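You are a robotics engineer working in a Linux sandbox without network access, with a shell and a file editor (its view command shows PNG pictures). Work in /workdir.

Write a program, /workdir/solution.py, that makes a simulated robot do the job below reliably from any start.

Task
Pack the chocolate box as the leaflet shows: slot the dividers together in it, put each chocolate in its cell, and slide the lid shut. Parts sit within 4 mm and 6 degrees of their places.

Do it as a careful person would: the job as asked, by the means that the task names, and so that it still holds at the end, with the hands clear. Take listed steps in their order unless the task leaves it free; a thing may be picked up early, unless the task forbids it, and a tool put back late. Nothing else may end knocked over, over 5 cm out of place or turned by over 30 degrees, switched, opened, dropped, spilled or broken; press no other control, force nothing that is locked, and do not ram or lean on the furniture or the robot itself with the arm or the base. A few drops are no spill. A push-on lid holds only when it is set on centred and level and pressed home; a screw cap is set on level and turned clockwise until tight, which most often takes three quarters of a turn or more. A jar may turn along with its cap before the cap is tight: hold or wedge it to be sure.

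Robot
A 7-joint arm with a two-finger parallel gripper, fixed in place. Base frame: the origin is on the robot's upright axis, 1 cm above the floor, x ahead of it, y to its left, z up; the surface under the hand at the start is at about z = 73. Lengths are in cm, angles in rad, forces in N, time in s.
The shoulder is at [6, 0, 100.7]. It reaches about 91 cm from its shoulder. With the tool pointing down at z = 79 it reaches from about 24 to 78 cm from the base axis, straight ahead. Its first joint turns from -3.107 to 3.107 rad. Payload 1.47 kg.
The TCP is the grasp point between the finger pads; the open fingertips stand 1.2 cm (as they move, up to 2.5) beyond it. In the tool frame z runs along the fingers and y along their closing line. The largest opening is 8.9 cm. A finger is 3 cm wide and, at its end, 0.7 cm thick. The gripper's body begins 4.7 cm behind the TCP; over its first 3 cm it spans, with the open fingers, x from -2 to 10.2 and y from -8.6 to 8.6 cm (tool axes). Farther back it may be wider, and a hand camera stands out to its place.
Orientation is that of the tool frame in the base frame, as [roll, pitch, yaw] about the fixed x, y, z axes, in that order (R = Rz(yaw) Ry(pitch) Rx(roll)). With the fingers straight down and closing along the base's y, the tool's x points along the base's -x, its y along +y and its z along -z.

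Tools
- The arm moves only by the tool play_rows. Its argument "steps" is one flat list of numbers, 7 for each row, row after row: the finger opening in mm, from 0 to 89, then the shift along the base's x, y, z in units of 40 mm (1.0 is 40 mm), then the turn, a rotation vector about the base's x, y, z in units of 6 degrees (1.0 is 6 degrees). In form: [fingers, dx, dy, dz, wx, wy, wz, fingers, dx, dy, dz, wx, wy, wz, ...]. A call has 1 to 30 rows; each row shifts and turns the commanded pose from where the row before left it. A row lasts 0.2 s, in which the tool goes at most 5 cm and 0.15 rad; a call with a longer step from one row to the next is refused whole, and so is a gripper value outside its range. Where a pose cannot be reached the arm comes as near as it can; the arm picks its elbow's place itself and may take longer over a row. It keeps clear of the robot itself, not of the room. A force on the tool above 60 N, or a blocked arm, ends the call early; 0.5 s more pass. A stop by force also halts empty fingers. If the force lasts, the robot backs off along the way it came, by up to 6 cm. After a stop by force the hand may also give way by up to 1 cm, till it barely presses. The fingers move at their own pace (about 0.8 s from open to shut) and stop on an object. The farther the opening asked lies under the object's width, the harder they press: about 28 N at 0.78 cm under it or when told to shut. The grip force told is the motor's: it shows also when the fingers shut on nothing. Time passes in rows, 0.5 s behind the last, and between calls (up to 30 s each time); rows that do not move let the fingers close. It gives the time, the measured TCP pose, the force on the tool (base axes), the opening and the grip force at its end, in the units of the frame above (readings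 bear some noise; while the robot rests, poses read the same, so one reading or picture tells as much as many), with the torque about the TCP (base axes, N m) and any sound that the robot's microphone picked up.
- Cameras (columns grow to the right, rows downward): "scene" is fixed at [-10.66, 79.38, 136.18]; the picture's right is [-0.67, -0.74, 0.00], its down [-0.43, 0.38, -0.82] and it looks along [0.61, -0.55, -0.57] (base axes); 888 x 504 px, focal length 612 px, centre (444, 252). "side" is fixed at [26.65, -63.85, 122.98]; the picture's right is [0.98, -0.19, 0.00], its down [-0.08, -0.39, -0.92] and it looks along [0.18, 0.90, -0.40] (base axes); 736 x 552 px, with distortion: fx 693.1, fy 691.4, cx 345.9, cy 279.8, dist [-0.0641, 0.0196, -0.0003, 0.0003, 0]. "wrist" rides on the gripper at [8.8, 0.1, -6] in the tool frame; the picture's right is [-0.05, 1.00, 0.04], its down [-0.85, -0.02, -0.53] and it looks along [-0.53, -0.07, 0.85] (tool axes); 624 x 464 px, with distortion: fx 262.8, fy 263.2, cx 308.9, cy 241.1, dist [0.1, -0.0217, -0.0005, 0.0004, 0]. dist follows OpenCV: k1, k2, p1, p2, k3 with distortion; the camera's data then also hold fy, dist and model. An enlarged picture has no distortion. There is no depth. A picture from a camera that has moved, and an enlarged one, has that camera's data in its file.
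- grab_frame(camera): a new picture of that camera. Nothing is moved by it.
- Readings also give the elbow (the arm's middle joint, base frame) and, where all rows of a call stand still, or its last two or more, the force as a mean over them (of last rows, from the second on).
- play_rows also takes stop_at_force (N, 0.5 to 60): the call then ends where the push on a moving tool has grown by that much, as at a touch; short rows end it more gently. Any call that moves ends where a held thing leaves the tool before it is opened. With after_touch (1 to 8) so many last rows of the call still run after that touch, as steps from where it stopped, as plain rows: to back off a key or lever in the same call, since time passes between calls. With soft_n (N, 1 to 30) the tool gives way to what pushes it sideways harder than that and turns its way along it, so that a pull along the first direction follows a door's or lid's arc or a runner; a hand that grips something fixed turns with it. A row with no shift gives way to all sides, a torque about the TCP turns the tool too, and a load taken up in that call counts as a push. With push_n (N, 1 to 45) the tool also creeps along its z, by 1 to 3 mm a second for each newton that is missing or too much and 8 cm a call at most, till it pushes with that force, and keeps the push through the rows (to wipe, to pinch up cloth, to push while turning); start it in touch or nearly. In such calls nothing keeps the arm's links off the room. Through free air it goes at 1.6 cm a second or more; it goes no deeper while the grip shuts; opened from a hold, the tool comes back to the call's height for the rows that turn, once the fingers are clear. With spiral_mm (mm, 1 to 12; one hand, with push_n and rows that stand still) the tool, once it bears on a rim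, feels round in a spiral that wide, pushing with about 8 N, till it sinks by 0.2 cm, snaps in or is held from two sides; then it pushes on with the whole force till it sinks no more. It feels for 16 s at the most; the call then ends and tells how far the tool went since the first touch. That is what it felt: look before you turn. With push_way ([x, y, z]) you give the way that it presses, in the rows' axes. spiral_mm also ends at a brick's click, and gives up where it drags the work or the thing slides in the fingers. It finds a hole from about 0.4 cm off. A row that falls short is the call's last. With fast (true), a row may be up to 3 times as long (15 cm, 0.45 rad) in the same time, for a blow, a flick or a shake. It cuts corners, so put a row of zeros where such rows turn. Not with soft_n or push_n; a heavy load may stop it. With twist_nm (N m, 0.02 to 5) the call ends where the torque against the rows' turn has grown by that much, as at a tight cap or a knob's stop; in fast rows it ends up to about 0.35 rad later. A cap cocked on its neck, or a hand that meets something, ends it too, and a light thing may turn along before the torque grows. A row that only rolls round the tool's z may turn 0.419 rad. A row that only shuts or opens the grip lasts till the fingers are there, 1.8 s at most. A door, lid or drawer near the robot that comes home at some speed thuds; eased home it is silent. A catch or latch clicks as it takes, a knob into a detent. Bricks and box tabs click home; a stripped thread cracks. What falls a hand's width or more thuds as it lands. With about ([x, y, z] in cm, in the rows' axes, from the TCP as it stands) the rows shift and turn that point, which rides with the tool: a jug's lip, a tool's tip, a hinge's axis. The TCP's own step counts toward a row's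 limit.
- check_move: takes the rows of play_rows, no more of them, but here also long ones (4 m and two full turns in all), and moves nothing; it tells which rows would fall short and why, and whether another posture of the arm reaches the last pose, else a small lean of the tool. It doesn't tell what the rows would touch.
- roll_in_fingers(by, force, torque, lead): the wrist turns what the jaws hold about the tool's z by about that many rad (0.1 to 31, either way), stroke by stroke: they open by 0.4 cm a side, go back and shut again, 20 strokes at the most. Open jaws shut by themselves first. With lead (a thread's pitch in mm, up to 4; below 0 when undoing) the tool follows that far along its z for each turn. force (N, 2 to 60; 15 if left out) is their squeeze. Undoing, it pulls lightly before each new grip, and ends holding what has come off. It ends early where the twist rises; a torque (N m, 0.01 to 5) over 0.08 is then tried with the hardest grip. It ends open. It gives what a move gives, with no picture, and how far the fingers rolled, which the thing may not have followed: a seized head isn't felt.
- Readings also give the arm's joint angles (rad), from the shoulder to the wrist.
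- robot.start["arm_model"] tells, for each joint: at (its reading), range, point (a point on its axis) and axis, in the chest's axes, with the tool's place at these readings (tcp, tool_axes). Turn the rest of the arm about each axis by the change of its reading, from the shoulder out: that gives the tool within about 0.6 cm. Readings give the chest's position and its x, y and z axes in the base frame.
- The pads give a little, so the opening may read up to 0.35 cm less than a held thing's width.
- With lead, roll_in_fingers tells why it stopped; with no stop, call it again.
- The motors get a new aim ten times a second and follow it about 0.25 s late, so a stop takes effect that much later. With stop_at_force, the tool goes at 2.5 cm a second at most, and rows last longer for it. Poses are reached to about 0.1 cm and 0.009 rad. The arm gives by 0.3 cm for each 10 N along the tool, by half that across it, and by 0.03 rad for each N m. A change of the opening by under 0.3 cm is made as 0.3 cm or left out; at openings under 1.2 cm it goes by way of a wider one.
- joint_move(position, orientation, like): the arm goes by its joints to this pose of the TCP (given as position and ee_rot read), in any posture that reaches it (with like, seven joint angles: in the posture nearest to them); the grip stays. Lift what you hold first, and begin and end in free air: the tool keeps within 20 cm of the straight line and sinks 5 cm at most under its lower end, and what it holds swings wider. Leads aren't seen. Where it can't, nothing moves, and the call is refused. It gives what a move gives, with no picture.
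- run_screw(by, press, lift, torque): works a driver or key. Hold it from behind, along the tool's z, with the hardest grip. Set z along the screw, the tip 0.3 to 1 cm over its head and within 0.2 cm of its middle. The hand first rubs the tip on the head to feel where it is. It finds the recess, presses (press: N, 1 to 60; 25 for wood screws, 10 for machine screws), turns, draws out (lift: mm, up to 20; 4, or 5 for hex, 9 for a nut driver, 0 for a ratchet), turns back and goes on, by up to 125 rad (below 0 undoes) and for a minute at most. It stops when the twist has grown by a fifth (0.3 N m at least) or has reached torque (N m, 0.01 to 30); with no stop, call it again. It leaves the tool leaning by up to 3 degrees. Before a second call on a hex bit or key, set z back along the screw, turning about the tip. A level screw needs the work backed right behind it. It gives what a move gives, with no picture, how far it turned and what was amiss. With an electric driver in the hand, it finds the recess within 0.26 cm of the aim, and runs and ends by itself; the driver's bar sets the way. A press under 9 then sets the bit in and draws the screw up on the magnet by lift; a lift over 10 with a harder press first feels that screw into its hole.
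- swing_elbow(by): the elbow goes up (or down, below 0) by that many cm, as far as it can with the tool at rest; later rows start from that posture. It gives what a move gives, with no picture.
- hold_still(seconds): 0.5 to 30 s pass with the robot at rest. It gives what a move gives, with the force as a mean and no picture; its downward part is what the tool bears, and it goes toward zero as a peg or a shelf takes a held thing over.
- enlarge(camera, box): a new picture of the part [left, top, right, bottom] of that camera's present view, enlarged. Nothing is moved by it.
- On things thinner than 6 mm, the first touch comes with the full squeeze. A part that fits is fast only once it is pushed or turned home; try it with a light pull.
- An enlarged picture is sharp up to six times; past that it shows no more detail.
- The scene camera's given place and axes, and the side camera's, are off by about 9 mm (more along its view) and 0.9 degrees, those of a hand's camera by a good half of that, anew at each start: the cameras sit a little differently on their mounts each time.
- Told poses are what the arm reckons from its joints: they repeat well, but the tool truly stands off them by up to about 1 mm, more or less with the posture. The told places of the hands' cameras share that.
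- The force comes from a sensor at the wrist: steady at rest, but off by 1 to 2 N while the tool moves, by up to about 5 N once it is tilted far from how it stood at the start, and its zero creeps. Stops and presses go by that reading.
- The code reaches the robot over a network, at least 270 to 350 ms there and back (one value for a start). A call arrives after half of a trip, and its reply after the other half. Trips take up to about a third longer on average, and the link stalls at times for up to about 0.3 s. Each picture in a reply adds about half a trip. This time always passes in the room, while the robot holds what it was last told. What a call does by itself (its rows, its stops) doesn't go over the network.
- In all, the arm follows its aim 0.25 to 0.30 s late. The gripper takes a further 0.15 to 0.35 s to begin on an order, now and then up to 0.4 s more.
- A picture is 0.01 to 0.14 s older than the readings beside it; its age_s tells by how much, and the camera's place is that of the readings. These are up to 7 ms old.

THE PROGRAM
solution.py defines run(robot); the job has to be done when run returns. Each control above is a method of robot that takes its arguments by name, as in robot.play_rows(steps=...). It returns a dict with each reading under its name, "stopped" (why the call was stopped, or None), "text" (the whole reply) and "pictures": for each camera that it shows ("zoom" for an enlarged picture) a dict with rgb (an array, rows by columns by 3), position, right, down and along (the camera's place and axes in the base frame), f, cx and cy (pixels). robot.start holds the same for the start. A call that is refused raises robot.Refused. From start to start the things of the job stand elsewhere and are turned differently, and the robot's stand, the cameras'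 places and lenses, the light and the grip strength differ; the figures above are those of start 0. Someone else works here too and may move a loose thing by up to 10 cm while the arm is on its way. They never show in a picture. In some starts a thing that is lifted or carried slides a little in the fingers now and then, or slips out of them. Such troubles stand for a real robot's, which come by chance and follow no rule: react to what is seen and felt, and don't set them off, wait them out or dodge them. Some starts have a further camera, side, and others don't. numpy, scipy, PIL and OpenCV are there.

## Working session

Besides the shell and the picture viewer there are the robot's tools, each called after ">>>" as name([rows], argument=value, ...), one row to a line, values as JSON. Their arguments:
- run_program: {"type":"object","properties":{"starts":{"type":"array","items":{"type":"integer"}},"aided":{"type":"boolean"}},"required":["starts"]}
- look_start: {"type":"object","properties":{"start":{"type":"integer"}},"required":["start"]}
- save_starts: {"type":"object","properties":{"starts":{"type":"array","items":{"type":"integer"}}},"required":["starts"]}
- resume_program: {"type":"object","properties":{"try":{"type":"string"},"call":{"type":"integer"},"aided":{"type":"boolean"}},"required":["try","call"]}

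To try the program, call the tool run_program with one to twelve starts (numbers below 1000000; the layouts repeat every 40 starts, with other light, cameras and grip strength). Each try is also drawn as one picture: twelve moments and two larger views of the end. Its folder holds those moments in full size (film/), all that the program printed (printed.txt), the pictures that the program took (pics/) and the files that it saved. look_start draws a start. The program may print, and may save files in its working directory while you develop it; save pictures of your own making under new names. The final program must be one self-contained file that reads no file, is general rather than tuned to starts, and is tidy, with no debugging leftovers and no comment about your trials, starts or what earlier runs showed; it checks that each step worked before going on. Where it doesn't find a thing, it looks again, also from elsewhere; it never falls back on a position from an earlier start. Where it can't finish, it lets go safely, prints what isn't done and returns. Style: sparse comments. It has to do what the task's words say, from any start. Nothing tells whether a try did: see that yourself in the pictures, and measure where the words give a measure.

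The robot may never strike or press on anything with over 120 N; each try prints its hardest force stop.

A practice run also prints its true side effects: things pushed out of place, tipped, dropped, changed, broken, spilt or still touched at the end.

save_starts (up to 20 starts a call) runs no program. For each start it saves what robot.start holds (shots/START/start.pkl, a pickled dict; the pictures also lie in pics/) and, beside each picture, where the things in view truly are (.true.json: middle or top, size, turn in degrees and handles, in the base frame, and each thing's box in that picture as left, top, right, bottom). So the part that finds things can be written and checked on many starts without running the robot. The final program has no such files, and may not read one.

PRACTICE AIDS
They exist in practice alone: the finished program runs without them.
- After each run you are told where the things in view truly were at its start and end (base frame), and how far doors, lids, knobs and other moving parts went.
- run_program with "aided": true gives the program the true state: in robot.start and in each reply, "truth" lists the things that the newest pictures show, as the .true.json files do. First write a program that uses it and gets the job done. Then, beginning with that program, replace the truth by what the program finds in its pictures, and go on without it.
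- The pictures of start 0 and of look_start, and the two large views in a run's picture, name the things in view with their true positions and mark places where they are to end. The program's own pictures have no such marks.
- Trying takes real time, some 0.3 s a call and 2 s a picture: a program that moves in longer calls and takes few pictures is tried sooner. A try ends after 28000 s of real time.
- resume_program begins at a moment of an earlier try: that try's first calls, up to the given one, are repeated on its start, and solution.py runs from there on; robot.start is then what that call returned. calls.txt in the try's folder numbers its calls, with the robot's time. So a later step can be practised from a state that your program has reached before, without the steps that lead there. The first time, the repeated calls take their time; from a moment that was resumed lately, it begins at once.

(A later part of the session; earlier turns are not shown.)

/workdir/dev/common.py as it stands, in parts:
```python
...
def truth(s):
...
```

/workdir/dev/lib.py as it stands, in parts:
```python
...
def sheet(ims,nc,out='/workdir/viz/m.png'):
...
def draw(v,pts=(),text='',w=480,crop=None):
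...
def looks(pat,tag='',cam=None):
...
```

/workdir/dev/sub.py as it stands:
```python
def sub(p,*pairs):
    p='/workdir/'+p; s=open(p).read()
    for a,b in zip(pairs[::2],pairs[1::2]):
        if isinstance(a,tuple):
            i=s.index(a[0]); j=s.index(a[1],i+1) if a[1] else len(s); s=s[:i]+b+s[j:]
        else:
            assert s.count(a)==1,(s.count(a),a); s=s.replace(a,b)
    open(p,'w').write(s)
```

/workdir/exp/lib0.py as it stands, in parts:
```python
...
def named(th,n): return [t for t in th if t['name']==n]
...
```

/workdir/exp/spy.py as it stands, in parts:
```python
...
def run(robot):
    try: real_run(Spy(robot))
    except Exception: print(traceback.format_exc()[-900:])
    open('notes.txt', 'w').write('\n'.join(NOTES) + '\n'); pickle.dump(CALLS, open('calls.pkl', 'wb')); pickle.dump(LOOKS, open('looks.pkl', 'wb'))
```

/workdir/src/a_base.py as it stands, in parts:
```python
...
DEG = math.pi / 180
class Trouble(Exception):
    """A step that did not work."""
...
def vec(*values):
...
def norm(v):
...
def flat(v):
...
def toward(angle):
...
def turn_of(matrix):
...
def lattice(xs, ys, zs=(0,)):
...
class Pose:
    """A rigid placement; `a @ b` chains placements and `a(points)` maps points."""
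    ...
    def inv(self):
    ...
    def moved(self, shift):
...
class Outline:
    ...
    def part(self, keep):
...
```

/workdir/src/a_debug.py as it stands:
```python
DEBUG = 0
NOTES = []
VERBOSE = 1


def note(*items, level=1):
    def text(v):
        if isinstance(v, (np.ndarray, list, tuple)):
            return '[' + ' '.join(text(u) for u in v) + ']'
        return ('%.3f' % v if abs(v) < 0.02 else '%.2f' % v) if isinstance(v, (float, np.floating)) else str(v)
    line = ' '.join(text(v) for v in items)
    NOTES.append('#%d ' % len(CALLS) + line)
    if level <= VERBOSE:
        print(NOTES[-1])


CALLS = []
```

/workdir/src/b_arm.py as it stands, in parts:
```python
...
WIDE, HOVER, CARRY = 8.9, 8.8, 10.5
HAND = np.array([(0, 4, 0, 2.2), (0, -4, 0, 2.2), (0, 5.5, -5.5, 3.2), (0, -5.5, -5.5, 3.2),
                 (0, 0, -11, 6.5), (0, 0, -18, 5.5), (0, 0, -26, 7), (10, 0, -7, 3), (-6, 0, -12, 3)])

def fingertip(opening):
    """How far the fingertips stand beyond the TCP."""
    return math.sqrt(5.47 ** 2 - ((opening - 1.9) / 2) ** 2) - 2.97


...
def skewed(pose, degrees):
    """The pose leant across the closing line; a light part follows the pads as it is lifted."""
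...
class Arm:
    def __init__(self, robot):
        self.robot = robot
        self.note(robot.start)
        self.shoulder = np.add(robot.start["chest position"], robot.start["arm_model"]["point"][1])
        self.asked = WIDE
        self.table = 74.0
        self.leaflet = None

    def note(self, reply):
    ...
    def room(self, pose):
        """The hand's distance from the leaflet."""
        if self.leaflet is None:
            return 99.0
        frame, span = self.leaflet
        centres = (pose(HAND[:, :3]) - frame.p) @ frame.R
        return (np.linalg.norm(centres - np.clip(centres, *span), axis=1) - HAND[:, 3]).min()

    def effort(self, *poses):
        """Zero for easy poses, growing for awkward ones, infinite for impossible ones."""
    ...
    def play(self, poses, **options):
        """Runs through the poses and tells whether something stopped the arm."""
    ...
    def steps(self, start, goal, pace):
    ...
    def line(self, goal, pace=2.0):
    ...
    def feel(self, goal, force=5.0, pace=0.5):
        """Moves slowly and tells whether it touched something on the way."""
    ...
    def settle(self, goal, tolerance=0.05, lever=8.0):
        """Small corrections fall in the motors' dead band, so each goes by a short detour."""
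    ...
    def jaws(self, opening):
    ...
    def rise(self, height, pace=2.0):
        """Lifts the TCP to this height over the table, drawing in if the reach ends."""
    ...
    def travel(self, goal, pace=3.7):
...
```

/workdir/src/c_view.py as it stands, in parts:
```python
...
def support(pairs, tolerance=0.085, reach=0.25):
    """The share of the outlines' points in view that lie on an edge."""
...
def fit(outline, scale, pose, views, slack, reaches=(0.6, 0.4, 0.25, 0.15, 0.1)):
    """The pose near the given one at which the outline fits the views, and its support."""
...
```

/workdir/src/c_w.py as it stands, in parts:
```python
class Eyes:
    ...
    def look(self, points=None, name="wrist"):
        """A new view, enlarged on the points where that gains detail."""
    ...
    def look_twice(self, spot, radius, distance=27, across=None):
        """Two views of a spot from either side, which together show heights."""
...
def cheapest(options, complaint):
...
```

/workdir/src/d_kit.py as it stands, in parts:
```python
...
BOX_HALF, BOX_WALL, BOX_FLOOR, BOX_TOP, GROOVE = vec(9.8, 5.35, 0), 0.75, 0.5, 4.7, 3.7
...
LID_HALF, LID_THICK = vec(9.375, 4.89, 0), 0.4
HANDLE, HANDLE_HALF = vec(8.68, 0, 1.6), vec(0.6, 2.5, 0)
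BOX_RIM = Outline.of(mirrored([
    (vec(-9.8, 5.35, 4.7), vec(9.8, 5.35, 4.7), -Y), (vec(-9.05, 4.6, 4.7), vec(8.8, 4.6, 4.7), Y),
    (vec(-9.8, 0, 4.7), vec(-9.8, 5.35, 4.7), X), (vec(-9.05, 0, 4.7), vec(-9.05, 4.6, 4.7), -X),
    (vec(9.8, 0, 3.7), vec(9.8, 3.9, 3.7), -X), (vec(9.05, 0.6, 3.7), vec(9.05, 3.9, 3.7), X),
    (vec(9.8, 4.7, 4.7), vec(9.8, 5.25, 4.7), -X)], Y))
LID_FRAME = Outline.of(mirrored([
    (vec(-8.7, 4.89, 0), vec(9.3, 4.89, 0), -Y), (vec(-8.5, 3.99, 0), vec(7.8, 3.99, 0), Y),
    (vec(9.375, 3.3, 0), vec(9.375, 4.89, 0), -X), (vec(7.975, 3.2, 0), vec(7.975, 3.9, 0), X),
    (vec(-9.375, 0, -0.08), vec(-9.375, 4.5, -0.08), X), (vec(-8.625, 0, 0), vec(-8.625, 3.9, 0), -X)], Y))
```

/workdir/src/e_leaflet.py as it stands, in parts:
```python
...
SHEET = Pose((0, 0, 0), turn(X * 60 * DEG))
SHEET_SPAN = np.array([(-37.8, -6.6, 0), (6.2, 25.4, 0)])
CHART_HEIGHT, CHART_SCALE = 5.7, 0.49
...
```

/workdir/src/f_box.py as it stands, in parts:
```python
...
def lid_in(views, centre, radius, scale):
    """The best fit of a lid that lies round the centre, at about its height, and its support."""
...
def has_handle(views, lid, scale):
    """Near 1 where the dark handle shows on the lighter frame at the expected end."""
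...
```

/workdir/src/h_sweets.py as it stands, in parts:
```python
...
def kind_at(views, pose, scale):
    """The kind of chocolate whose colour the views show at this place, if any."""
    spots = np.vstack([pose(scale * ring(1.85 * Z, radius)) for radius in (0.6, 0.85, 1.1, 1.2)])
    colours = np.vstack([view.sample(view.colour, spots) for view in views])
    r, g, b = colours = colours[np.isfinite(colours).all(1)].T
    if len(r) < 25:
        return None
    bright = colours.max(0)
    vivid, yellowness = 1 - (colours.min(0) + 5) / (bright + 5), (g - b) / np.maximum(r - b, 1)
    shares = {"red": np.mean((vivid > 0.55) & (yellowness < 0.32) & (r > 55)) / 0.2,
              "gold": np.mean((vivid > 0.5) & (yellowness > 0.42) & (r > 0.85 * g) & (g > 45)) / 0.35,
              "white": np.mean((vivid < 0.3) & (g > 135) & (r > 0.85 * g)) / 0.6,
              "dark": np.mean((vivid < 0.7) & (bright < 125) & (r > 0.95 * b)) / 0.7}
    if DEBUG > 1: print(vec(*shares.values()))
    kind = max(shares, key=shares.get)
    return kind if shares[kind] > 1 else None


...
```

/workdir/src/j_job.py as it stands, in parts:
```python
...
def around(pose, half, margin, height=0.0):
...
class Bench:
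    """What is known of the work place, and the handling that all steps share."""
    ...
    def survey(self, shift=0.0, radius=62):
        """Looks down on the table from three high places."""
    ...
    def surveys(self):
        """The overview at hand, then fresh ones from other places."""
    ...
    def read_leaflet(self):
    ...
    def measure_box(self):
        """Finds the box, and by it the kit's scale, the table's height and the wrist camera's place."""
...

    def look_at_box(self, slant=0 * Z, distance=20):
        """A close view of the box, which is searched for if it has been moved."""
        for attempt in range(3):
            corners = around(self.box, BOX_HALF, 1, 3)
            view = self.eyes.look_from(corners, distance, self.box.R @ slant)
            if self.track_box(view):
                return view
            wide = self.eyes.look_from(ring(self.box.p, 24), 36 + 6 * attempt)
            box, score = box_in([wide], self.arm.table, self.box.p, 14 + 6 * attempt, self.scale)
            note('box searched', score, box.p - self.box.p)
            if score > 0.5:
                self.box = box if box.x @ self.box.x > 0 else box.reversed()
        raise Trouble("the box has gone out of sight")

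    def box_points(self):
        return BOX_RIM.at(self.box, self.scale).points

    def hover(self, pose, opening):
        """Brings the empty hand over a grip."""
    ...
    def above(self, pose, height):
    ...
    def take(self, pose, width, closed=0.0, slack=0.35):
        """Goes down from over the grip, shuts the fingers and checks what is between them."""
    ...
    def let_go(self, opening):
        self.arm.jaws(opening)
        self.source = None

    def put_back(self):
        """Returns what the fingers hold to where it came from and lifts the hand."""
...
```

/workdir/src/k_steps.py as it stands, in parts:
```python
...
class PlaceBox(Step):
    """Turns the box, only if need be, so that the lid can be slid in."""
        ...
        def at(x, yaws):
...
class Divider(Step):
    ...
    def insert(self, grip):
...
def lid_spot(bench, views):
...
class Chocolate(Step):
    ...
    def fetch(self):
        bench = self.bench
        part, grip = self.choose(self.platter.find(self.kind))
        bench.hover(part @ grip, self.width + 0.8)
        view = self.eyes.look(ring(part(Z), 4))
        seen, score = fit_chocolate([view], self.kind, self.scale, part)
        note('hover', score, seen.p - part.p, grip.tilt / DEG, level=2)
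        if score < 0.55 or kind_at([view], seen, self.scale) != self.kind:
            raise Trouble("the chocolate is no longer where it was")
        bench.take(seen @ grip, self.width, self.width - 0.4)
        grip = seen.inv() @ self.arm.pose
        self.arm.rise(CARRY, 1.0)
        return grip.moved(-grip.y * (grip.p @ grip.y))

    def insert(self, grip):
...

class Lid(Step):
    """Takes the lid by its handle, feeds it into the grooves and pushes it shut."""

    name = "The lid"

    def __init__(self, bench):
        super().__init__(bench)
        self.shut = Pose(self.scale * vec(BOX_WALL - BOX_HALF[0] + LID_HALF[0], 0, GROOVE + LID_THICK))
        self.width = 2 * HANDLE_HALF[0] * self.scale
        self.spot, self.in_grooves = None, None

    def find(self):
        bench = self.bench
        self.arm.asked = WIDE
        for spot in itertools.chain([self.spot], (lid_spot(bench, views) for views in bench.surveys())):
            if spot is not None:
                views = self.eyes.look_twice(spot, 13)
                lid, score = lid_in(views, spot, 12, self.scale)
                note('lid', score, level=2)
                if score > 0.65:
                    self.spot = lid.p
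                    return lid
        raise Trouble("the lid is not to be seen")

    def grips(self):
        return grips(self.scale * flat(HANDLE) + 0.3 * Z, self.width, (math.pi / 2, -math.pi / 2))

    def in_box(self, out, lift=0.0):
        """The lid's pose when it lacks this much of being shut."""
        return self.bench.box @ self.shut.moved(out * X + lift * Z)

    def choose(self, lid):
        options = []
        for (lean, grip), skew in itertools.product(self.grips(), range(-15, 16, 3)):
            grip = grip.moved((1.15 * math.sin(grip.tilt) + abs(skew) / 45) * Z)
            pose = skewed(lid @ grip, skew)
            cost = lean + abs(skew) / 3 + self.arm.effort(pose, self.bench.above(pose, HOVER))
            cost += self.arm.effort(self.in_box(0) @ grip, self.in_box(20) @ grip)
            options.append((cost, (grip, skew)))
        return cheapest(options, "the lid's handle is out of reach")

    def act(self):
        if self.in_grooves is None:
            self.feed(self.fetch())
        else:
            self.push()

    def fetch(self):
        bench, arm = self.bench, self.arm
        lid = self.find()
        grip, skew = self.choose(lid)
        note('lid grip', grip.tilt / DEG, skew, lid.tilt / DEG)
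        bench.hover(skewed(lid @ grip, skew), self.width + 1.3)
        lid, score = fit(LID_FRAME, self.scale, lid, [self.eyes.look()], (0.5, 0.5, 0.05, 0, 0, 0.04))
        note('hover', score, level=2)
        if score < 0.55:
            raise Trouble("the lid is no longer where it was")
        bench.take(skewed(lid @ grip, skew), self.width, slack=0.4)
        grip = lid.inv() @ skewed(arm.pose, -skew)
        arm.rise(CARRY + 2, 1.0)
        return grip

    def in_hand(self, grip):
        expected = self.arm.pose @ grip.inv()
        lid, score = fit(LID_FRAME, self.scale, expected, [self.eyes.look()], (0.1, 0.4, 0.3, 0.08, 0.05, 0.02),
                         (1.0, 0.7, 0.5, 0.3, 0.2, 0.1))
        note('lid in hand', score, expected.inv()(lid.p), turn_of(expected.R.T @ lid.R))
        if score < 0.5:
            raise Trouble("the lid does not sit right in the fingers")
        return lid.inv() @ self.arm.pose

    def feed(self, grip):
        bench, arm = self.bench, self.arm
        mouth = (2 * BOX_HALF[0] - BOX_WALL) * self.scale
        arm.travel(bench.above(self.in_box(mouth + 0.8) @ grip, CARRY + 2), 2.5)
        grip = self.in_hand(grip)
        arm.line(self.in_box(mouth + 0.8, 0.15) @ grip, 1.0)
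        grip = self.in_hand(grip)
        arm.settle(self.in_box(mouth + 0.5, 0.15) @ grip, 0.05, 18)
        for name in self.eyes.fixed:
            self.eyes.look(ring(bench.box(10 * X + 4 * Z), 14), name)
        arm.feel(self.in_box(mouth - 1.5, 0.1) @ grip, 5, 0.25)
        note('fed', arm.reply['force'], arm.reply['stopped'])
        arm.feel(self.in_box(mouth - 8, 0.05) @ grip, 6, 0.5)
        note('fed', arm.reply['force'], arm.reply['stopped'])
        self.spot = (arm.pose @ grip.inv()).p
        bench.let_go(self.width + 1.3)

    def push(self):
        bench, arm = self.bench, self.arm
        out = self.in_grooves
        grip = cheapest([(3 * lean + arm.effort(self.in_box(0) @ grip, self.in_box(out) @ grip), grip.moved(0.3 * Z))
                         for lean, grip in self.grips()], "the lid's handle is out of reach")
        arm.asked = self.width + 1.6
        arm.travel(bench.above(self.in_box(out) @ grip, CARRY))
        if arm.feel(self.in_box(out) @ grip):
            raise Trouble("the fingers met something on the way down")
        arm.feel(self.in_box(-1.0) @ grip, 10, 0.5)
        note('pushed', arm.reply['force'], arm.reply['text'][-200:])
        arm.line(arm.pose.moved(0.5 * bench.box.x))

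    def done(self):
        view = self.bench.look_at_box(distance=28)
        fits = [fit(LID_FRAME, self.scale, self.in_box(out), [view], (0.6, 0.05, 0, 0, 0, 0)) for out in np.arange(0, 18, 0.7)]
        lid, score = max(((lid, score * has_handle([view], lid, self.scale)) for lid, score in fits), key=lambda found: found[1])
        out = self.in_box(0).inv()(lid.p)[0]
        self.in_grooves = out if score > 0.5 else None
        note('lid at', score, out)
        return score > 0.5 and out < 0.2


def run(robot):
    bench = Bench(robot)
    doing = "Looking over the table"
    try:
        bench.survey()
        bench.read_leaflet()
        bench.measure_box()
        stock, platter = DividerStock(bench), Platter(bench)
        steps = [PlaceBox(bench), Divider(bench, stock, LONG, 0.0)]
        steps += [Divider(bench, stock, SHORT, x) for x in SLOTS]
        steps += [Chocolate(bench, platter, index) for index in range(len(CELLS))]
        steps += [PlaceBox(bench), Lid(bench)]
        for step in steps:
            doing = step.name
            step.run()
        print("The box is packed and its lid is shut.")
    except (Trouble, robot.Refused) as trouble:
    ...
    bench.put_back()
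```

View /workdir/viz/m.png

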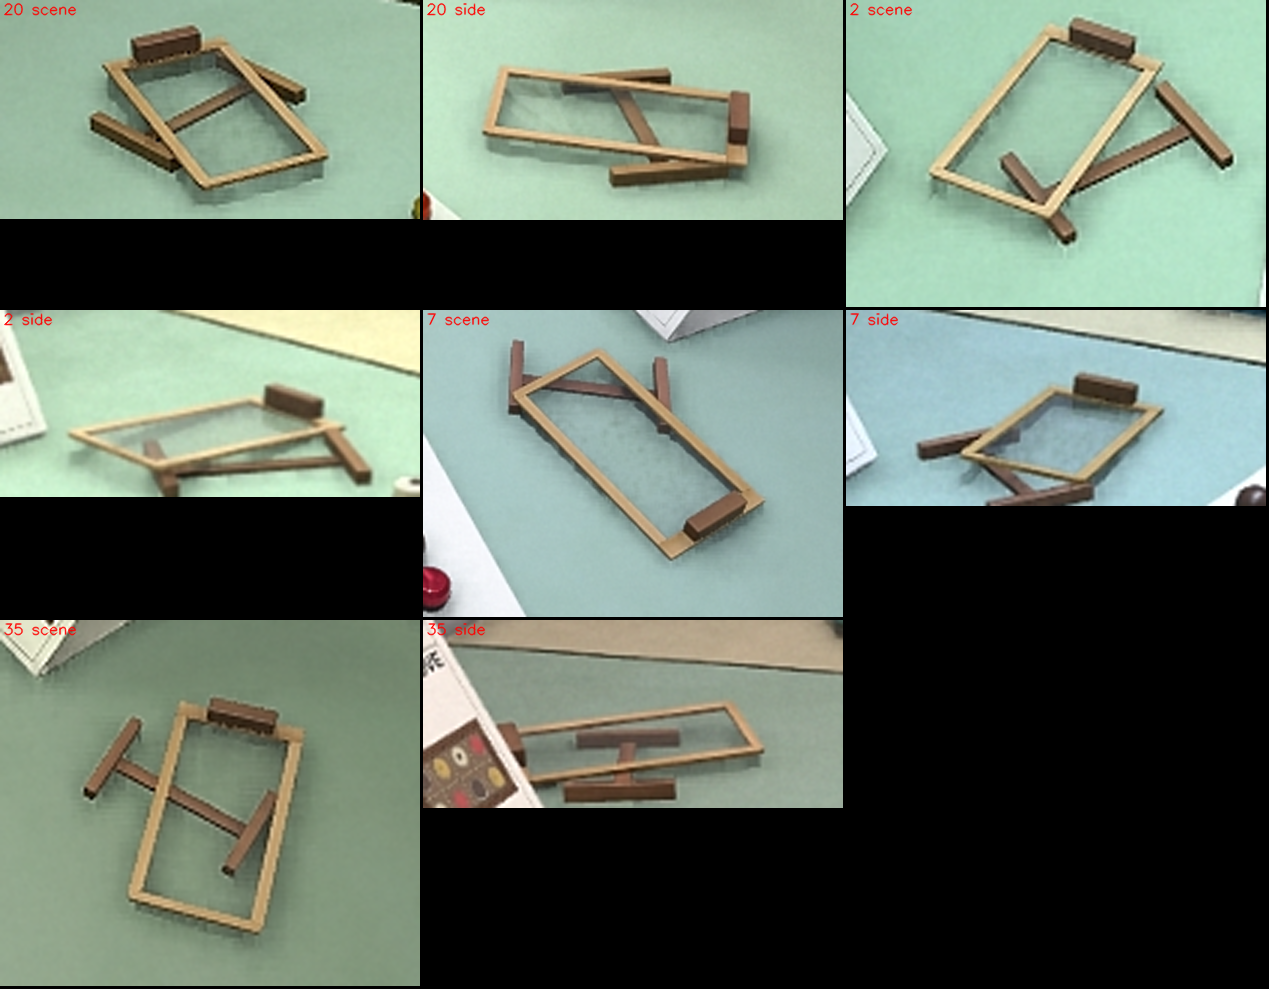

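```bash
cd /workdir && cat > /tmp/e.py <<'E'
import sys; sys.path.insert(0,'dev')
from sub import sub
sub('src/k_steps.py',
('class Lid(Step):','def run(robot):'),'''class Lid(Step):
    """Takes the lid by its handle, feeds it into the grooves and pushes it shut."""

    name, tries = "The lid", 8

    def __init__(self, bench):
        super().__init__(bench)
        self.shut = Pose(self.scale * vec(BOX_WALL - BOX_HALF[0] + LID_HALF[0], 0, GROOVE + LID_THICK))
        self.mouth = (2 * BOX_HALF[0] - BOX_WALL) * self.scale
        self.spot, self.in_grooves = None, None

    def in_box(self, out, lift=0.0):
        """The lid's pose when it lacks this much of being shut."""
        return self.bench.box @ self.shut.moved(out * X + lift * Z)

    def done(self):
        view = self.bench.look_at_box(distance=28, beyond=14)
        ends, fits = LID_FRAME.part(LID_FRAME.inward[:, 0] != 0), []
        for out in np.arange(0, 14, 0.7):
            lid, score = fit(ends, self.scale, self.in_box(out), [view], (0.6, 0, 0, 0, 0, 0))
            score = min(1.3 * score, support([(view, LID_FRAME.at(lid, self.scale))], 0.15) + 0.25)
            fits.append((score * has_handle([view], lid, self.scale), self.in_box(0).inv()(lid.p)[0]))
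        score, out = max(fits)
        self.in_grooves = out if score > 0.5 else None
        note('lid at', score, out)
        return score > 0.5 and out < 0.2

    def act(self):
        if self.in_grooves is not None:
            return self.push()
        PlaceBox(self.bench).run()
        lid = self.find()
        options = self.options(lid)
        if any(math.isfinite(cost) for cost, _ in options):
            self.feed(self.fetch(lid, *cheapest(options, "")))
        else:
            self.drag(lid)

    def find(self):
        bench = self.bench
        self.arm.asked = WIDE
        for spot in itertools.chain([self.spot], (lid_spot(bench, views) for views in bench.surveys())):
            if spot is not None:
                views = self.eyes.look_twice(spot, 13)
                lid, score = lid_in(views, flat(spot) + (self.arm.table + 1.2) * Z, 12, self.scale)
                note('lid', score, level=2)
                if score > 0.65:
                    self.spot = lid.p
                    return lid
        raise Trouble("the lid is not to be seen")

    def width(self, grip):
        return 2 * self.scale * HANDLE_HALF @ abs(grip.y)

    def grips(self):
        """Grips across the handle and, at a price, on its ends."""
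        tip = self.scale * flat(HANDLE) + 0.3 * Z
        for price, half, yaw in zip((0, 1.5), HANDLE_HALF, (math.pi / 2, 0)):
            for lean, grip in grips(tip, 2 * half * self.scale, (yaw, yaw + math.pi)):
                yield price + lean, grip.moved(1.15 * math.sin(grip.tilt) * Z)

    def options(self, lid):
        options = []
        for (cost, grip), skew in itertools.product(self.grips(), range(-15, 16, 3)):
            grip = grip.moved(abs(skew) / 54 * self.width(grip) ** 0.7 * Z)
            pose = skewed(lid @ grip, skew)
            cost += abs(skew) / 3.5 * self.width(grip) + self.arm.effort(pose, self.bench.above(pose, HOVER))
            cost += self.arm.effort(self.in_box(self.mouth - 8) @ grip, self.in_box(self.mouth + 1) @ grip)
            options.append((cost if cost < 20 else math.inf, (grip, skew)))
        return options

    def drag(self, lid):
        """Draws the lid nearer under the shut fingertips."""
        bench, arm = self.bench, self.arm
        bearing = arm.bearing(lid.p)
        pose = cheapest([(lean + arm.effort(pose, bench.above(pose, HOVER)) + 0.2 * norm(spot - lid.p), pose)
                         for spot in lid(lattice((-6, -4, -2, 0), (-2, 0, 2)))
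                         for lean, pose in grips(spot, 0, [bearing])], "the lid is out of reach")
        bench.hover(pose, 0)
        arm.feel(pose.moved(-1.5 * Z), 3)
        arm.play(arm.steps(arm.pose, arm.pose.moved(-12 * toward(bearing)), 0.5), push_n=4, push_way=[0, 0, -1])
        note('dragged', arm.reply['force'], arm.reply['stopped'])
        self.spot = lid.p - 12 * toward(bearing)

    def fetch(self, lid, grip, skew):
        bench, arm = self.bench, self.arm
        note('lid grip', self.width(grip), grip.tilt / DEG, skew, lid.tilt / DEG)
        bench.hover(skewed(lid @ grip, skew), self.width(grip) + 1.3)
        lid, score = fit(LID_FRAME, self.scale, lid, [self.eyes.look()], (0.5, 0.5, 0.05, 0, 0, 0.04))
        note('hover', score, level=2)
        if score < 0.55:
            raise Trouble("the lid is no longer where it was")
        bench.take(skewed(lid @ grip, skew), self.width(grip), slack=0.4)
        grip = lid.inv() @ skewed(arm.pose, -skew)
        arm.load = grip.inv()(around(Pose(), LID_HALF, 0))
        arm.rise(CARRY + 2, 1.0)
        return grip

    def in_hand(self, grip):
        expected = self.arm.pose @ grip.inv()
        lid, score = fit(LID_FRAME, self.scale, expected, [self.eyes.look()], (0.3, 0.3, 0.3, 0.08, 0.05, 0.02),
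                         (1.0, 0.7, 0.5, 0.3, 0.2, 0.1))
        note('lid in hand', score, expected.inv()(lid.p), turn_of(expected.R.T @ lid.R), level=2)
        if score < 0.5:
            raise Trouble("the lid does not sit right in the fingers")
        return lid.inv() @ self.arm.pose

    def feed(self, grip):
        bench, arm = self.bench, self.arm
        arm.travel(bench.above(self.in_box(self.mouth + 1) @ grip, CARRY + 2), 2.5)
        grip = self.in_hand(grip)
        for lift in (0.15, 0.35, -0.05, 0.55, -0.2):
            arm.line(self.in_box(self.mouth + 1, lift) @ grip, 1.0)
            grip = self.in_hand(grip)
            arm.settle(self.in_box(self.mouth + 0.5, lift) @ grip, 0.05, 18)
            before = bench.box_from_afar()
            stopped = arm.feel(self.in_box(self.mouth - 1.5, lift) @ grip, 6, 0.25)
            shoved = bench.shoved_since(before)
            note('fed', lift, shoved, arm.reply['force'], arm.reply['stopped'])
            bench.box = bench.box.moved(-shoved * bench.box.x)
            if shoved < 0.7 and not stopped:
                arm.feel(self.in_box(self.mouth - 8, 0.05) @ grip, 6, 0.5)
                self.spot = (arm.pose @ grip.inv()).p
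                return bench.let_go(self.width(grip) + 1.3)
        arm.line(self.in_box(self.mouth + 1) @ grip, 1.0)
        raise Trouble("the lid does not enter the grooves")

    def push(self):
        """Straddles the handle and eases the lid home with the rear finger."""
        bench, arm, out = self.bench, self.arm, self.in_grooves
        grip = cheapest([(3 * cost + arm.effort(self.in_box(0) @ grip, self.in_box(out) @ grip), grip.moved(0.3 * Z))
                         for cost, grip in self.grips() if abs(grip.y[0]) > 0.5], "the lid's handle is out of reach")
        arm.asked = self.width(grip) + 1.6
        arm.travel(bench.above(self.in_box(out) @ grip, CARRY))
        if arm.feel(self.in_box(out) @ grip):
            raise Trouble("the fingers met something on the way down")
        arm.feel(self.in_box(-1.3) @ grip, 15, 0.35)
        note('pushed', arm.reply['force'], arm.reply['text'][-100:])
        arm.line(arm.pose.moved(0.6 * bench.box.x))


''',
'        steps += [PlaceBox(bench), Lid(bench)]','        steps += [Lid(bench)]',
'        if score < 0.55 or kind_at([view], seen, self.scale) != self.kind:','        if score < 0.65:')
sub('src/j_job.py',
'''    def look_at_box(self, slant=0 * Z, distance=20):''','''    def look_at_box(self, slant=0 * Z, distance=20, beyond=0.0):''',
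'''            corners = around(self.box, BOX_HALF, 1, 3)
''','''            corners = around(self.box.moved(beyond / 2 * self.box.x), BOX_HALF + beyond / 2 * X, 1, 3)
''',
'''    def box_points(self):''','''    def box_from_afar(self):
        """The box's pose as each fixed camera that has it in sight reckons it."""
        seen = {}
        for name in self.eyes.fixed:
            view = self.eyes.look(around(self.box, BOX_HALF, 5, 3), name)
            fits = [fit(BOX_RIM, self.scale, self.box @ Pose(shift), [view], (1, 1, 0, 0, 0, 0.03))
                    for shift in lattice(range(-4, 4), range(-3, 4))]
            pose, score = max(fits, key=lambda found: found[1])
            note('afar', name, score, self.box.inv()(pose.p), level=2)
            if score > 0.45:
                seen[name] = pose
        return seen

    def shoved_since(self, before):
        """How far the box has gone toward its closed end."""
        now = self.box_from_afar()
        return min(((before[name].p - now[name].p) @ self.box.x for name in now if name in before), key=abs, default=0.0)

    def box_points(self):''',
'''        self.arm.jaws(opening)
        self.source = None
''','''        self.source, self.arm.load = None, NO_LOAD
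        self.arm.jaws(opening)
''')
sub('src/b_arm.py',
'''

def fingertip(opening):''','''NO_LOAD = np.zeros((0, 3))


def fingertip(opening):''',
'''        self.leaflet = None
''','''        self.leaflet, self.load = None, NO_LOAD
''',
'''        centres = (pose(HAND[:, :3]) - frame.p) @ frame.R
        return (np.linalg.norm(centres - np.clip(centres, *span), axis=1) - HAND[:, 3]).min()''',
'''        balls = np.vstack([HAND, np.pad(self.load, ((0, 0), (0, 1)))])
        centres = (pose(balls[:, :3]) - frame.p) @ frame.R
        return (np.linalg.norm(centres - np.clip(centres, *span), axis=1) - balls[:, 3]).min()''')
sub('src/h_sweets.py','(g > 135)','(g > 110)')
E
python /tmp/e.py && sed -i 's/SHEET_SPAN = np.array(\[(-37.8, -6.6, 0), (6.2, 25.4, 0)\])/SHEET_SPAN = np.array([(-37.8, -6.6, -8), (6.2, 25.4, 0)])/' src/e_leaflet.py && cat > exp/lidonly.py <<'E'


def run(robot):
    bench = Bench(robot)
    try:
        bench.survey(); bench.read_leaflet(); bench.measure_box()
        Lid(bench).run()
        print('LID OK')
    except Trouble as t: print('FAILED', t)
    bench.put_back()
E
bash build.sh exp/lidonly.py exp/spy.py
```

```text
1656 solution.py
```

>>> run_program(starts=[1,20,2,30], aided=true)

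```text
start 1: the program ran to its end; ended at 536 s after 219 calls; force stops 0; side effects: none; picture: runs/020_start1/film.png
truly, at the start (base frame, cm): chocolate box middle [50.6, 44.2, 75.8], turned 20.0 degrees; long divider middle [23.2, 67.3, 75.4], turned 39.0 degrees; short divider middle [25.6, 62.1, 75.4], turned -157.0 degrees; short divider middle [27.5, 57.3, 75.4], turned -152.0 degrees; short divider middle [27.3, 53.5, 75.4], turned -161.0 degrees; dark chocolate truffle middle [65.3, 13.4, 75.3], turned 28.0 degrees; gold foil praline middle [61.7, 18.6, 75.5], turned 67.0 degrees; white chocolate praline middle [58.3, 10.8, 75.1], turned -162.0 degrees; red foil praline middle [56.9, 14.7, 75.2], turned 118.0 degrees; white chocolate praline middle [66.4, 9.1, 75.1], turned 108.0 degrees; red foil praline middle [56.8, 23.7, 75.2], turned -135.0 degrees; dark chocolate truffle middle [60.9, 4.6, 75.3], turned 105.0 degrees; gold foil praline middle [53.7, 17.7, 75.5], turned 60.0 degrees; sliding lid middle [73.5, 23.6, 75.7], turned 110.0 degrees; chocolate platter middle [60.0, 13.9, 73.8], turned -51.0 degrees
truly, at the end (base frame, cm): chocolate box middle [50.6, 44.3, 75.8], turned -50.0 degrees; long divider middle [23.2, 67.3, 75.4], turned 39.0 degrees; short divider middle [25.6, 62.1, 75.4], turned -157.0 degrees; short divider middle [27.5, 57.3, 75.4], turned -152.0 degrees; short divider middle [27.3, 53.5, 75.4], turned -161.0 degrees; dark chocolate truffle middle [65.3, 13.4, 75.3], turned 28.0 degrees; gold foil praline middle [61.7, 18.6, 75.5], turned 67.0 degrees; white chocolate praline middle [58.3, 10.8, 75.1], turned -162.0 degrees; red foil praline middle [56.9, 14.7, 75.2], turned 118.0 degrees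; white chocolate praline middle [66.4, 9.1, 75.1], turned 108.0 degrees; red foil praline middle [56.8, 23.7, 75.2], turned -135.0 degrees; dark chocolate truffle middle [60.9, 4.6, 75.3], turned 105.0 degrees; gold foil praline middle [53.7, 17.7, 75.5], turned 60.0 degrees; sliding lid middle [73.6, 23.5, 75.7], turned 113.0 degrees; chocolate platter middle [60.0, 13.9, 73.8], turned -51.0 degrees; lid rest middle [74.3, 26.4, 74.1], turned -56.0 degrees
#20 calibration 0.98 18.81 [50.52 44.22 73.55] 20.07 [-0.05 -0.018 -0.50]
#24 moving box [-0.008 -0.03 -0.04] -70.03 0.70
#43 lid grip 4.80 0.000 -3 0.32
The lid: the lid does not sit right in the fingers.
#52 at [68.40 23.08 86.09] 113.70 None
#62 lid at 0.008 13.46
#66 lid grip 4.80 0.000 -3 0.11
The lid: the lid does not sit right in the fingers.
#75 at [68.46 23.11 86.11] 171.20 None
#85 lid at 0.016 13.46
#89 lid grip 4.80 0.000 -3 0.23
The lid: the lid does not sit right in the fingers.
#98 at [68.41 23.14 86.05] 228.70 None
#109 lid at 0.03 13.46
#113 lid grip 4.80 0.000 -3 0.19
The lid: the lid does not sit right in the fingers.
#122 at [68.42 23.06 85.99] 287.50 None
#132 lid at 0.03 13.46
#136 lid grip 4.80 0.000 -3 0.38
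The lid: the lid does not sit right in the fingers.
#145 at [68.47 23.07 86.02] 344.90 None
#154 lid at 0.03 13.45
#158 lid grip 4.80 0.000 -3 0.25
The lid: the lid does not sit right in the fingers.
#167 at [68.42 23.13 86.08] 401.10 None
#175 lid at 0.02 13.46
#179 lid grip 4.80 0.000 -3 0.34
The lid: the lid does not sit right in the fingers.
#187 at [68.45 23.09 86.03] 454.20 None
#198 lid at 0.02 13.46
#202 lid grip 4.80 0.000 -3 0.29
The lid: the lid does not sit right in the fingers.
#211 at [68.44 23.12 86.01] 513.40 None
#219 lid at 0.02 13.44
FAILED it did not work after several attempts

start 20: the program ran to its end; ended at 409 s after 172 calls; force stops 0; side effects: none; picture: runs/020_start20/film.png
truly, at the start (base frame, cm): chocolate box middle [42.2, 43.8, 76.8], turned -69.0 degrees; long divider middle [28.7, 71.3, 76.5], turned 10.0 degrees; short divider middle [29.0, 65.6, 76.5], turned -163.0 degrees; short divider middle [30.1, 62.0, 76.5], turned -163.0 degrees; short divider middle [31.2, 58.4, 76.5], turned 17.0 degrees; dark chocolate truffle middle [52.0, 28.0, 76.4], turned -108.0 degrees; gold foil praline middle [62.5, 28.7, 76.6], turned 167.0 degrees; white chocolate praline middle [57.1, 26.2, 76.2], turned 132.0 degrees; red foil praline middle [66.2, 13.2, 76.3], turned 33.0 degrees; white chocolate praline middle [60.9, 21.1, 76.2], turned -44.0 degrees; red foil praline middle [68.8, 20.5, 76.3], turned -136.0 degrees; dark chocolate truffle middle [56.9, 30.9, 76.4], turned 170.0 degrees; gold foil praline middle [64.0, 24.2, 76.6], turned 99.0 degrees; sliding lid middle [81.2, 36.4, 76.7], turned 0.0 degrees; chocolate platter middle [61.7, 23.7, 74.8], turned -44.0 degrees
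truly, at the end (base frame, cm): chocolate box middle [42.2, 43.8, 76.8], turned -69.0 degrees; long divider middle [28.7, 71.3, 76.5], turned 10.0 degrees; short divider middle [29.0, 65.6, 76.5], turned -163.0 degrees; short divider middle [30.1, 62.0, 76.5], turned -163.0 degrees; short divider middle [31.2, 58.4, 76.5], turned 17.0 degrees; dark chocolate truffle middle [51.7, 27.6, 76.4], turned -108.0 degrees; gold foil praline middle [62.2, 28.3, 76.6], turned 167.0 degrees; white chocolate praline middle [56.8, 25.8, 76.2], turned 132.0 degrees; red foil praline middle [65.8, 12.8, 76.3], turned 33.0 degrees; white chocolate praline middle [60.6, 20.7, 76.2], turned -45.0 degrees; red foil praline middle [68.5, 20.2, 76.3], turned -136.0 degrees; dark chocolate truffle middle [56.6, 30.5, 76.4], turned 170.0 degrees; gold foil praline middle [63.7, 23.8, 76.6], turned 99.0 degrees; sliding lid middle [70.0, 37.1, 76.4], turned 41.0 degrees; chocolate platter middle [61.4, 23.4, 74.8], turned -44.0 degrees; lid rest middle [72.8, 36.9, 75.1], turned -45.0 degrees
#19 calibration 0.98 19.16 [42.21 43.74 74.55] -69.10 [0.20 -0.25 -0.16]
#27 dragged [0.60 -0.10 1.20] None
#30 lid at 0.07 13.72
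#34 lid grip 4.89 30.00 0 4.90
The lid: the lid does not sit right in the fingers.
#41 at [51.75 18.51 87.05] 97.00 None
#48 lid at 0.07 13.71
#52 lid grip 4.89 30.00 0 4.12
The lid: the lid does not sit right in the fingers.
#60 at [51.93 18.39 86.99] 143.50 None
#69 lid at 0.07 13.72
#74 lid grip 4.89 30.00 0 4.15
The lid: the lid does not sit right in the fingers.
#83 at [51.80 18.39 87.10] 195.40 None
#90 lid at 0.07 13.71
#95 lid grip 4.89 30.00 0 3.96
The lid: the lid does not sit right in the fingers.
#103 at [51.85 18.36 87.00] 243.40 None
#110 lid at 0.07 13.71
#114 lid grip 4.89 30.00 0 4.09
The lid: the lid does not sit right in the fingers.
#122 at [51.82 18.33 87.06] 289.60 None
#132 lid at 0.07 13.71
#136 lid grip 4.89 30.00 0 4.16
The lid: the lid does not sit right in the fingers.
#144 at [51.90 18.49 87.00] 340.40 None
#151 lid at 0.07 13.69
#156 lid grip 4.89 30.00 0 3.77
The lid: the lid does not sit right in the fingers.
#165 at [51.86 18.46 87.02] 390.00 None
#172 lid at 0.08 13.71
FAILED it did not work after several attempts

start 2: the program ran to its end; ended at 568 s after 294 calls; force stops 0; side effects: none; picture: runs/020_start2/film.png
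truly, at the start (base frame, cm): chocolate box middle [44.4, 42.0, 75.5], turned 24.0 degrees; long divider middle [35.5, 71.4, 75.1], turned 4.0 degrees; short divider middle [40.0, 64.3, 75.1], turned -174.0 degrees; short divider middle [38.9, 62.2, 75.1], turned -178.0 degrees; short divider middle [37.3, 56.6, 75.1], turned 179.0 degrees; dark chocolate truffle middle [52.8, 17.5, 75.0], turned -60.0 degrees; gold foil praline middle [63.6, 9.4, 75.1], turned -9.0 degrees; white chocolate praline middle [56.9, 22.1, 74.8], turned 16.0 degrees; red foil praline middle [68.8, 6.2, 74.8], turned -126.0 degrees; white chocolate praline middle [61.8, 21.5, 74.8], turned -133.0 degrees; red foil praline middle [69.2, 12.5, 74.8], turned -173.0 degrees; dark chocolate truffle middle [57.8, 16.2, 75.0], turned -103.0 degrees; gold foil praline middle [67.1, 17.9, 75.1], turned 147.0 degrees; sliding lid middle [76.9, 33.6, 74.9], turned -50.0 degrees; chocolate platter middle [62.4, 16.0, 73.4], turned -35.0 degrees
truly, at the end (base frame, cm): chocolate box middle [42.1, 43.6, 75.5], turned -36.0 degrees; long divider middle [35.5, 71.4, 75.1], turned 4.0 degrees; short divider middle [40.0, 64.3, 75.1], turned -174.0 degrees; short divider middle [38.9, 62.2, 75.1], turned -178.0 degrees; short divider middle [37.3, 56.6, 75.1], turned 179.0 degrees; dark chocolate truffle middle [52.8, 17.5, 75.0], turned -60.0 degrees; gold foil praline middle [63.6, 9.4, 75.1], turned -9.0 degrees; white chocolate praline middle [56.9, 22.1, 74.8], turned 16.0 degrees; red foil praline middle [68.8, 6.2, 74.8], turned -126.0 degrees; white chocolate praline middle [61.8, 21.5, 74.8], turned -133.0 degrees; red foil praline middle [69.2, 12.5, 74.8], turned -173.0 degrees; dark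 chocolate truffle middle [57.8, 16.2, 75.0], turned -103.0 degrees; gold foil praline middle [67.1, 17.9, 75.1], turned 147.0 degrees; sliding lid middle [42.4, 43.4, 77.8], turned -36.0 degrees; chocolate platter middle [62.4, 16.0, 73.4], turned -35.0 degrees; lid rest middle [71.7, 31.2, 73.7], turned -83.0 degrees
#20 calibration 0.97 19.01 [44.35 42.02 73.13] 24.30 [0.31 -1.02 -1.40]
#24 moving box [-0.05 -0.03 0.007] -59.96 0.70
#40 lid grip 1.16 20.00 -15 4.59
#60 fed 0.15 1.71 [-0.20 -1.10 -0.60] None
#70 fed 0.35 0.02 [0.30 -0.50 -0.50] None
#75 lid at 1.09 10.41
#79 pushed [0.60 -0.30 -0.30] 
chest position: [0.01, 0.0, 100.71]
chest axes: [[1.0, 0.0, 0.0], [0.0, 1.0, 0.0], [0.0, 0.0, 1.0]]
#83 lid at 0.09 -0.35
The lid: the lid is not to be seen.
#119 at [-6.32 52.95 114.02] 223.80 None
#121 lid at 0.03 -0.33
The lid: the lid is not to be seen.
#154 at [-6.27 52.95 114.06] 291.60 None
#156 lid at 0.07 -0.34
The lid: the lid is not to be seen.
#188 at [-6.29 52.94 114.07] 358.20 None
#190 lid at 0.03 2.13
The lid: the lid is not to be seen.
#223 at [-6.28 52.95 114.03] 425.50 None
#225 lid at 0.03 -0.34
The lid: the lid is not to be seen.
#258 at [-6.31 53.04 114.02] 493.50 None
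#260 lid at 0.02 1.21
The lid: the lid is not to be seen.
#292 at [-6.24 52.94 114.06] 560.30 None
#294 lid at 0.03 1.17
FAILED it did not work after several attempts

start 30: the program ran to its end; ended at 413 s after 202 calls; force stops 0; side effects: none; picture: runs/020_start30/film.png
truly, at the start (base frame, cm): chocolate box middle [38.1, 39.6, 75.8], turned 7.0 degrees; long divider middle [8.5, 55.9, 75.5], turned 37.0 degrees; short divider middle [9.2, 52.7, 75.5], turned -151.0 degrees; short divider middle [10.1, 50.5, 75.5], turned -149.0 degrees; short divider middle [12.0, 47.2, 75.5], turned -149.0 degrees; dark chocolate truffle middle [48.9, 16.1, 75.4], turned 171.0 degrees; gold foil praline middle [49.0, 21.1, 75.6], turned 39.0 degrees; white chocolate praline middle [60.6, 7.7, 75.2], turned -59.0 degrees; red foil praline middle [44.7, 16.0, 75.3], turned -88.0 degrees; white chocolate praline middle [50.6, 9.9, 75.2], turned -79.0 degrees; red foil praline middle [57.3, 12.1, 75.3], turned 121.0 degrees; dark chocolate truffle middle [53.4, 18.1, 75.4], turned -180.0 degrees; gold foil praline middle [52.6, 4.1, 75.6], turned 169.0 degrees; sliding lid middle [64.4, 31.8, 75.7], turned 26.0 degrees; divider block middle [9.1, 52.1, 74.2], turned -59.0 degrees
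truly, at the end (base frame, cm): chocolate box middle [38.0, 39.6, 75.8], turned -23.0 degrees; long divider middle [8.5, 55.9, 75.5], turned 37.0 degrees; short divider middle [9.2, 52.7, 75.5], turned -151.0 degrees; short divider middle [10.1, 50.5, 75.5], turned -149.0 degrees; short divider middle [12.0, 47.2, 75.5], turned -149.0 degrees; dark chocolate truffle middle [48.9, 16.1, 75.4], turned 171.0 degrees; gold foil praline middle [49.0, 21.1, 75.6], turned 39.0 degrees; white chocolate praline middle [60.6, 7.7, 75.2], turned -59.0 degrees; red foil praline middle [44.7, 16.0, 75.3], turned -88.0 degrees; white chocolate praline middle [50.6, 9.9, 75.2], turned -79.0 degrees; red foil praline middle [57.3, 12.1, 75.3], turned 121.0 degrees; dark chocolate truffle middle [53.4, 18.1, 75.4], turned -180.0 degrees; gold foil praline middle [52.6, 4.1, 75.6], turned 169.0 degrees; sliding lid middle [64.6, 32.1, 75.7], turned 29.0 degrees; chocolate platter middle [52.1, 12.9, 73.8], turned -57.0 degrees; lid rest middle [65.4, 30.9, 74.1], turned -27.0 degrees
#19 calibration 0.98 19.40 [38.00 39.56 73.41] 7.29 [0.04 -0.07 -0.54]
#23 moving box [0.002 0.03 -0.013] -30.02 0.70
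#38 lid grip 4.95 15.00 0 0.25
The lid: the lid does not sit right in the fingers.
#46 at [63.73 28.88 85.94] 95.90 None
#53 lid at 0.09 11.99
#57 lid grip 4.95 15.00 0 0.24
The lid: the lid does not sit right in the fingers.
#65 at [63.80 28.68 85.93] 136.40 None
#72 lid at 0.13 12.01
#76 lid grip 4.95 15.00 0 0.21
The lid: the lid does not sit right in the fingers.
#85 at [63.82 28.87 85.81] 177.30 None
#93 lid at 0.08 12.15
#98 lid grip 4.95 20.00 0 0.21
The lid: the lid does not sit right in the fingers.
#106 at [63.76 28.93 85.79] 219.70 None
#117 lid at 0.11 12.12
#121 lid grip 4.95 20.00 0 0.21
The lid: the lid does not sit right in the fingers.
#130 at [63.59 28.86 85.88] 266.60 None
#137 lid at 0.12 12.08
#142 lid grip 4.95 20.00 0 0.32
The lid: the lid does not sit right in the fingers.
#150 at [63.58 28.83 85.89] 307.60 None
#158 lid at 0.09 12.07
#163 lid grip 4.95 20.00 0 0.14
The lid: the lid does not sit right in the fingers.
#172 at [63.56 28.84 85.82] 351.80 None
#179 lid at 0.10 11.76
#184 lid grip 4.95 20.00 0 0.26
The lid: the lid does not sit right in the fingers.
#192 at [63.61 28.77 85.90] 392.90 None
#202 lid at 0.07 12.29
FAILED it did not work after several attempts
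```

```bash
cd /workdir && sed -i 's/^VERBOSE = 1/VERBOSE = 0/' src/a_debug.py && cat > /tmp/e.py <<'E'
import sys; sys.path.insert(0,'dev')
from sub import sub
sub('exp/spy.py','def run(robot):','''import builtins
SAID = []
def print(*a, **k): SAID.append(' '.join(map(str, a))); note('!!', *a)
def run(robot):''',"    open('notes.txt'","    builtins.print(len(SAID) - 1, 'troubles;', SAID[-1])\n    open('notes.txt'")
E
python /tmp/e.py; grep "in hand" runs/020_start{1,20,30,2}/notes.txt | awk 'NR%4==1 || /start2\//'; cd dev; cat > /tmp/a.py <<'E'
from lib import *
ims=[]
for r in ('020_start1','020_start20','020_start30'):
    l=next(looks(r,'Lid.in_hand')); ims.append(draw(l.view,text=r,w=420)); print([(t['centre'],t['tilt'],t['yaw']) for t in named(l.truth,'sliding lid')])
for l in list(looks('020_start2','Lid.done'))[:4]:
    ims.append(draw(l.view,text=l.call,w=420))
sheet(ims[:6],3)
E
PYTHONPATH=$PYTHONPATH:. python /tmp/a.py; sed -n 8,32p ../runs/020_start2/notes.txt
```

```text
runs/020_start1/notes.txt:#52 lid in hand 0.42 [0.000 0.04 -0.05] [0.03 0.002 0.000]
runs/020_start1/notes.txt:#145 lid in hand 0.39 [0.000 0.04 0.04] [0.04 0.012 0.003]
runs/020_start20/notes.txt:#41 lid in hand 0.000 [0.000 0.000 0.000] [0.000 0.000 0.000]
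runs/020_start20/notes.txt:#122 lid in hand 0.000 [0.000 0.000 0.000] [0.000 0.000 0.000]
runs/020_start30/notes.txt:#65 lid in hand 0.000 [0.000 0.000 0.000] [0.000 0.000 0.000]
runs/020_start30/notes.txt:#150 lid in hand 0.000 [0.000 0.000 0.000] [0.000 0.000 0.000]
runs/020_start2/notes.txt:#47 lid in hand 1.00 [-0.17 -0.19 0.51] [-0.02 0.09 0.03]
runs/020_start2/notes.txt:#49 lid in hand 1.00 [-0.05 0.02 0.08] [0.017 0.009 -0.001]
runs/020_start2/notes.txt:#62 lid in hand 1.00 [-0.03 0.08 -0.11] [0.006 -0.02 -0.003]
[([63.1, 29.4, 83.7], 3, -50.0)]
[([49.2, 25.3, 84.6], 1, -70.0)]
[([56.4, 31.9, 83.8], 0, -22.0)]
#40 lid grip 1.16 20.00 -15 4.59
#42 hover 1.00
#44 took 1.55 1.16 28.00 [-0.08 0.03 0.07]
#47 lid in hand 1.00 [-0.17 -0.19 0.51] [-0.02 0.09 0.03]
#49 lid in hand 1.00 [-0.05 0.02 0.08] [0.017 0.009 -0.001]
#56 afar scene 0.52 [1.98 1.27 0.000]
#57 afar side 0.91 [-0.07 0.22 0.000]
#59 afar scene 0.52 [0.23 1.32 0.000]
#60 afar side 0.89 [-1.79 0.26 0.000]
#60 fed 0.15 1.71 [-0.20 -1.10 -0.60] None
#62 lid in hand 1.00 [-0.03 0.08 -0.11] [0.006 -0.02 -0.003]
#66 afar scene 0.52 [1.94 1.33 0.000]
#67 afar side 0.90 [-0.08 0.26 0.000]
#69 afar scene 0.64 [1.90 1.47 0.000]
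#70 afar side 0.89 [-0.10 0.18 0.000]
#70 fed 0.35 0.02 [0.30 -0.50 -0.50] None
#75 box 0.97 [-0.08 0.12 -0.04]
#75 lid at 1.09 10.41
#79 pushed [0.60 -0.30 -0.30] 
chest position: [0.01, 0.0, 100.71]
chest axes: [[1.0, 0.0, 0.0], [0.0, 1.0, 0.0], [0.0, 0.0, 1.0]]
#83 box 0.77 [0.22 -0.20 0.004]
#83 lid at 0.09 -0.35
#87 lid 0.31
#91 lid 0.24
```

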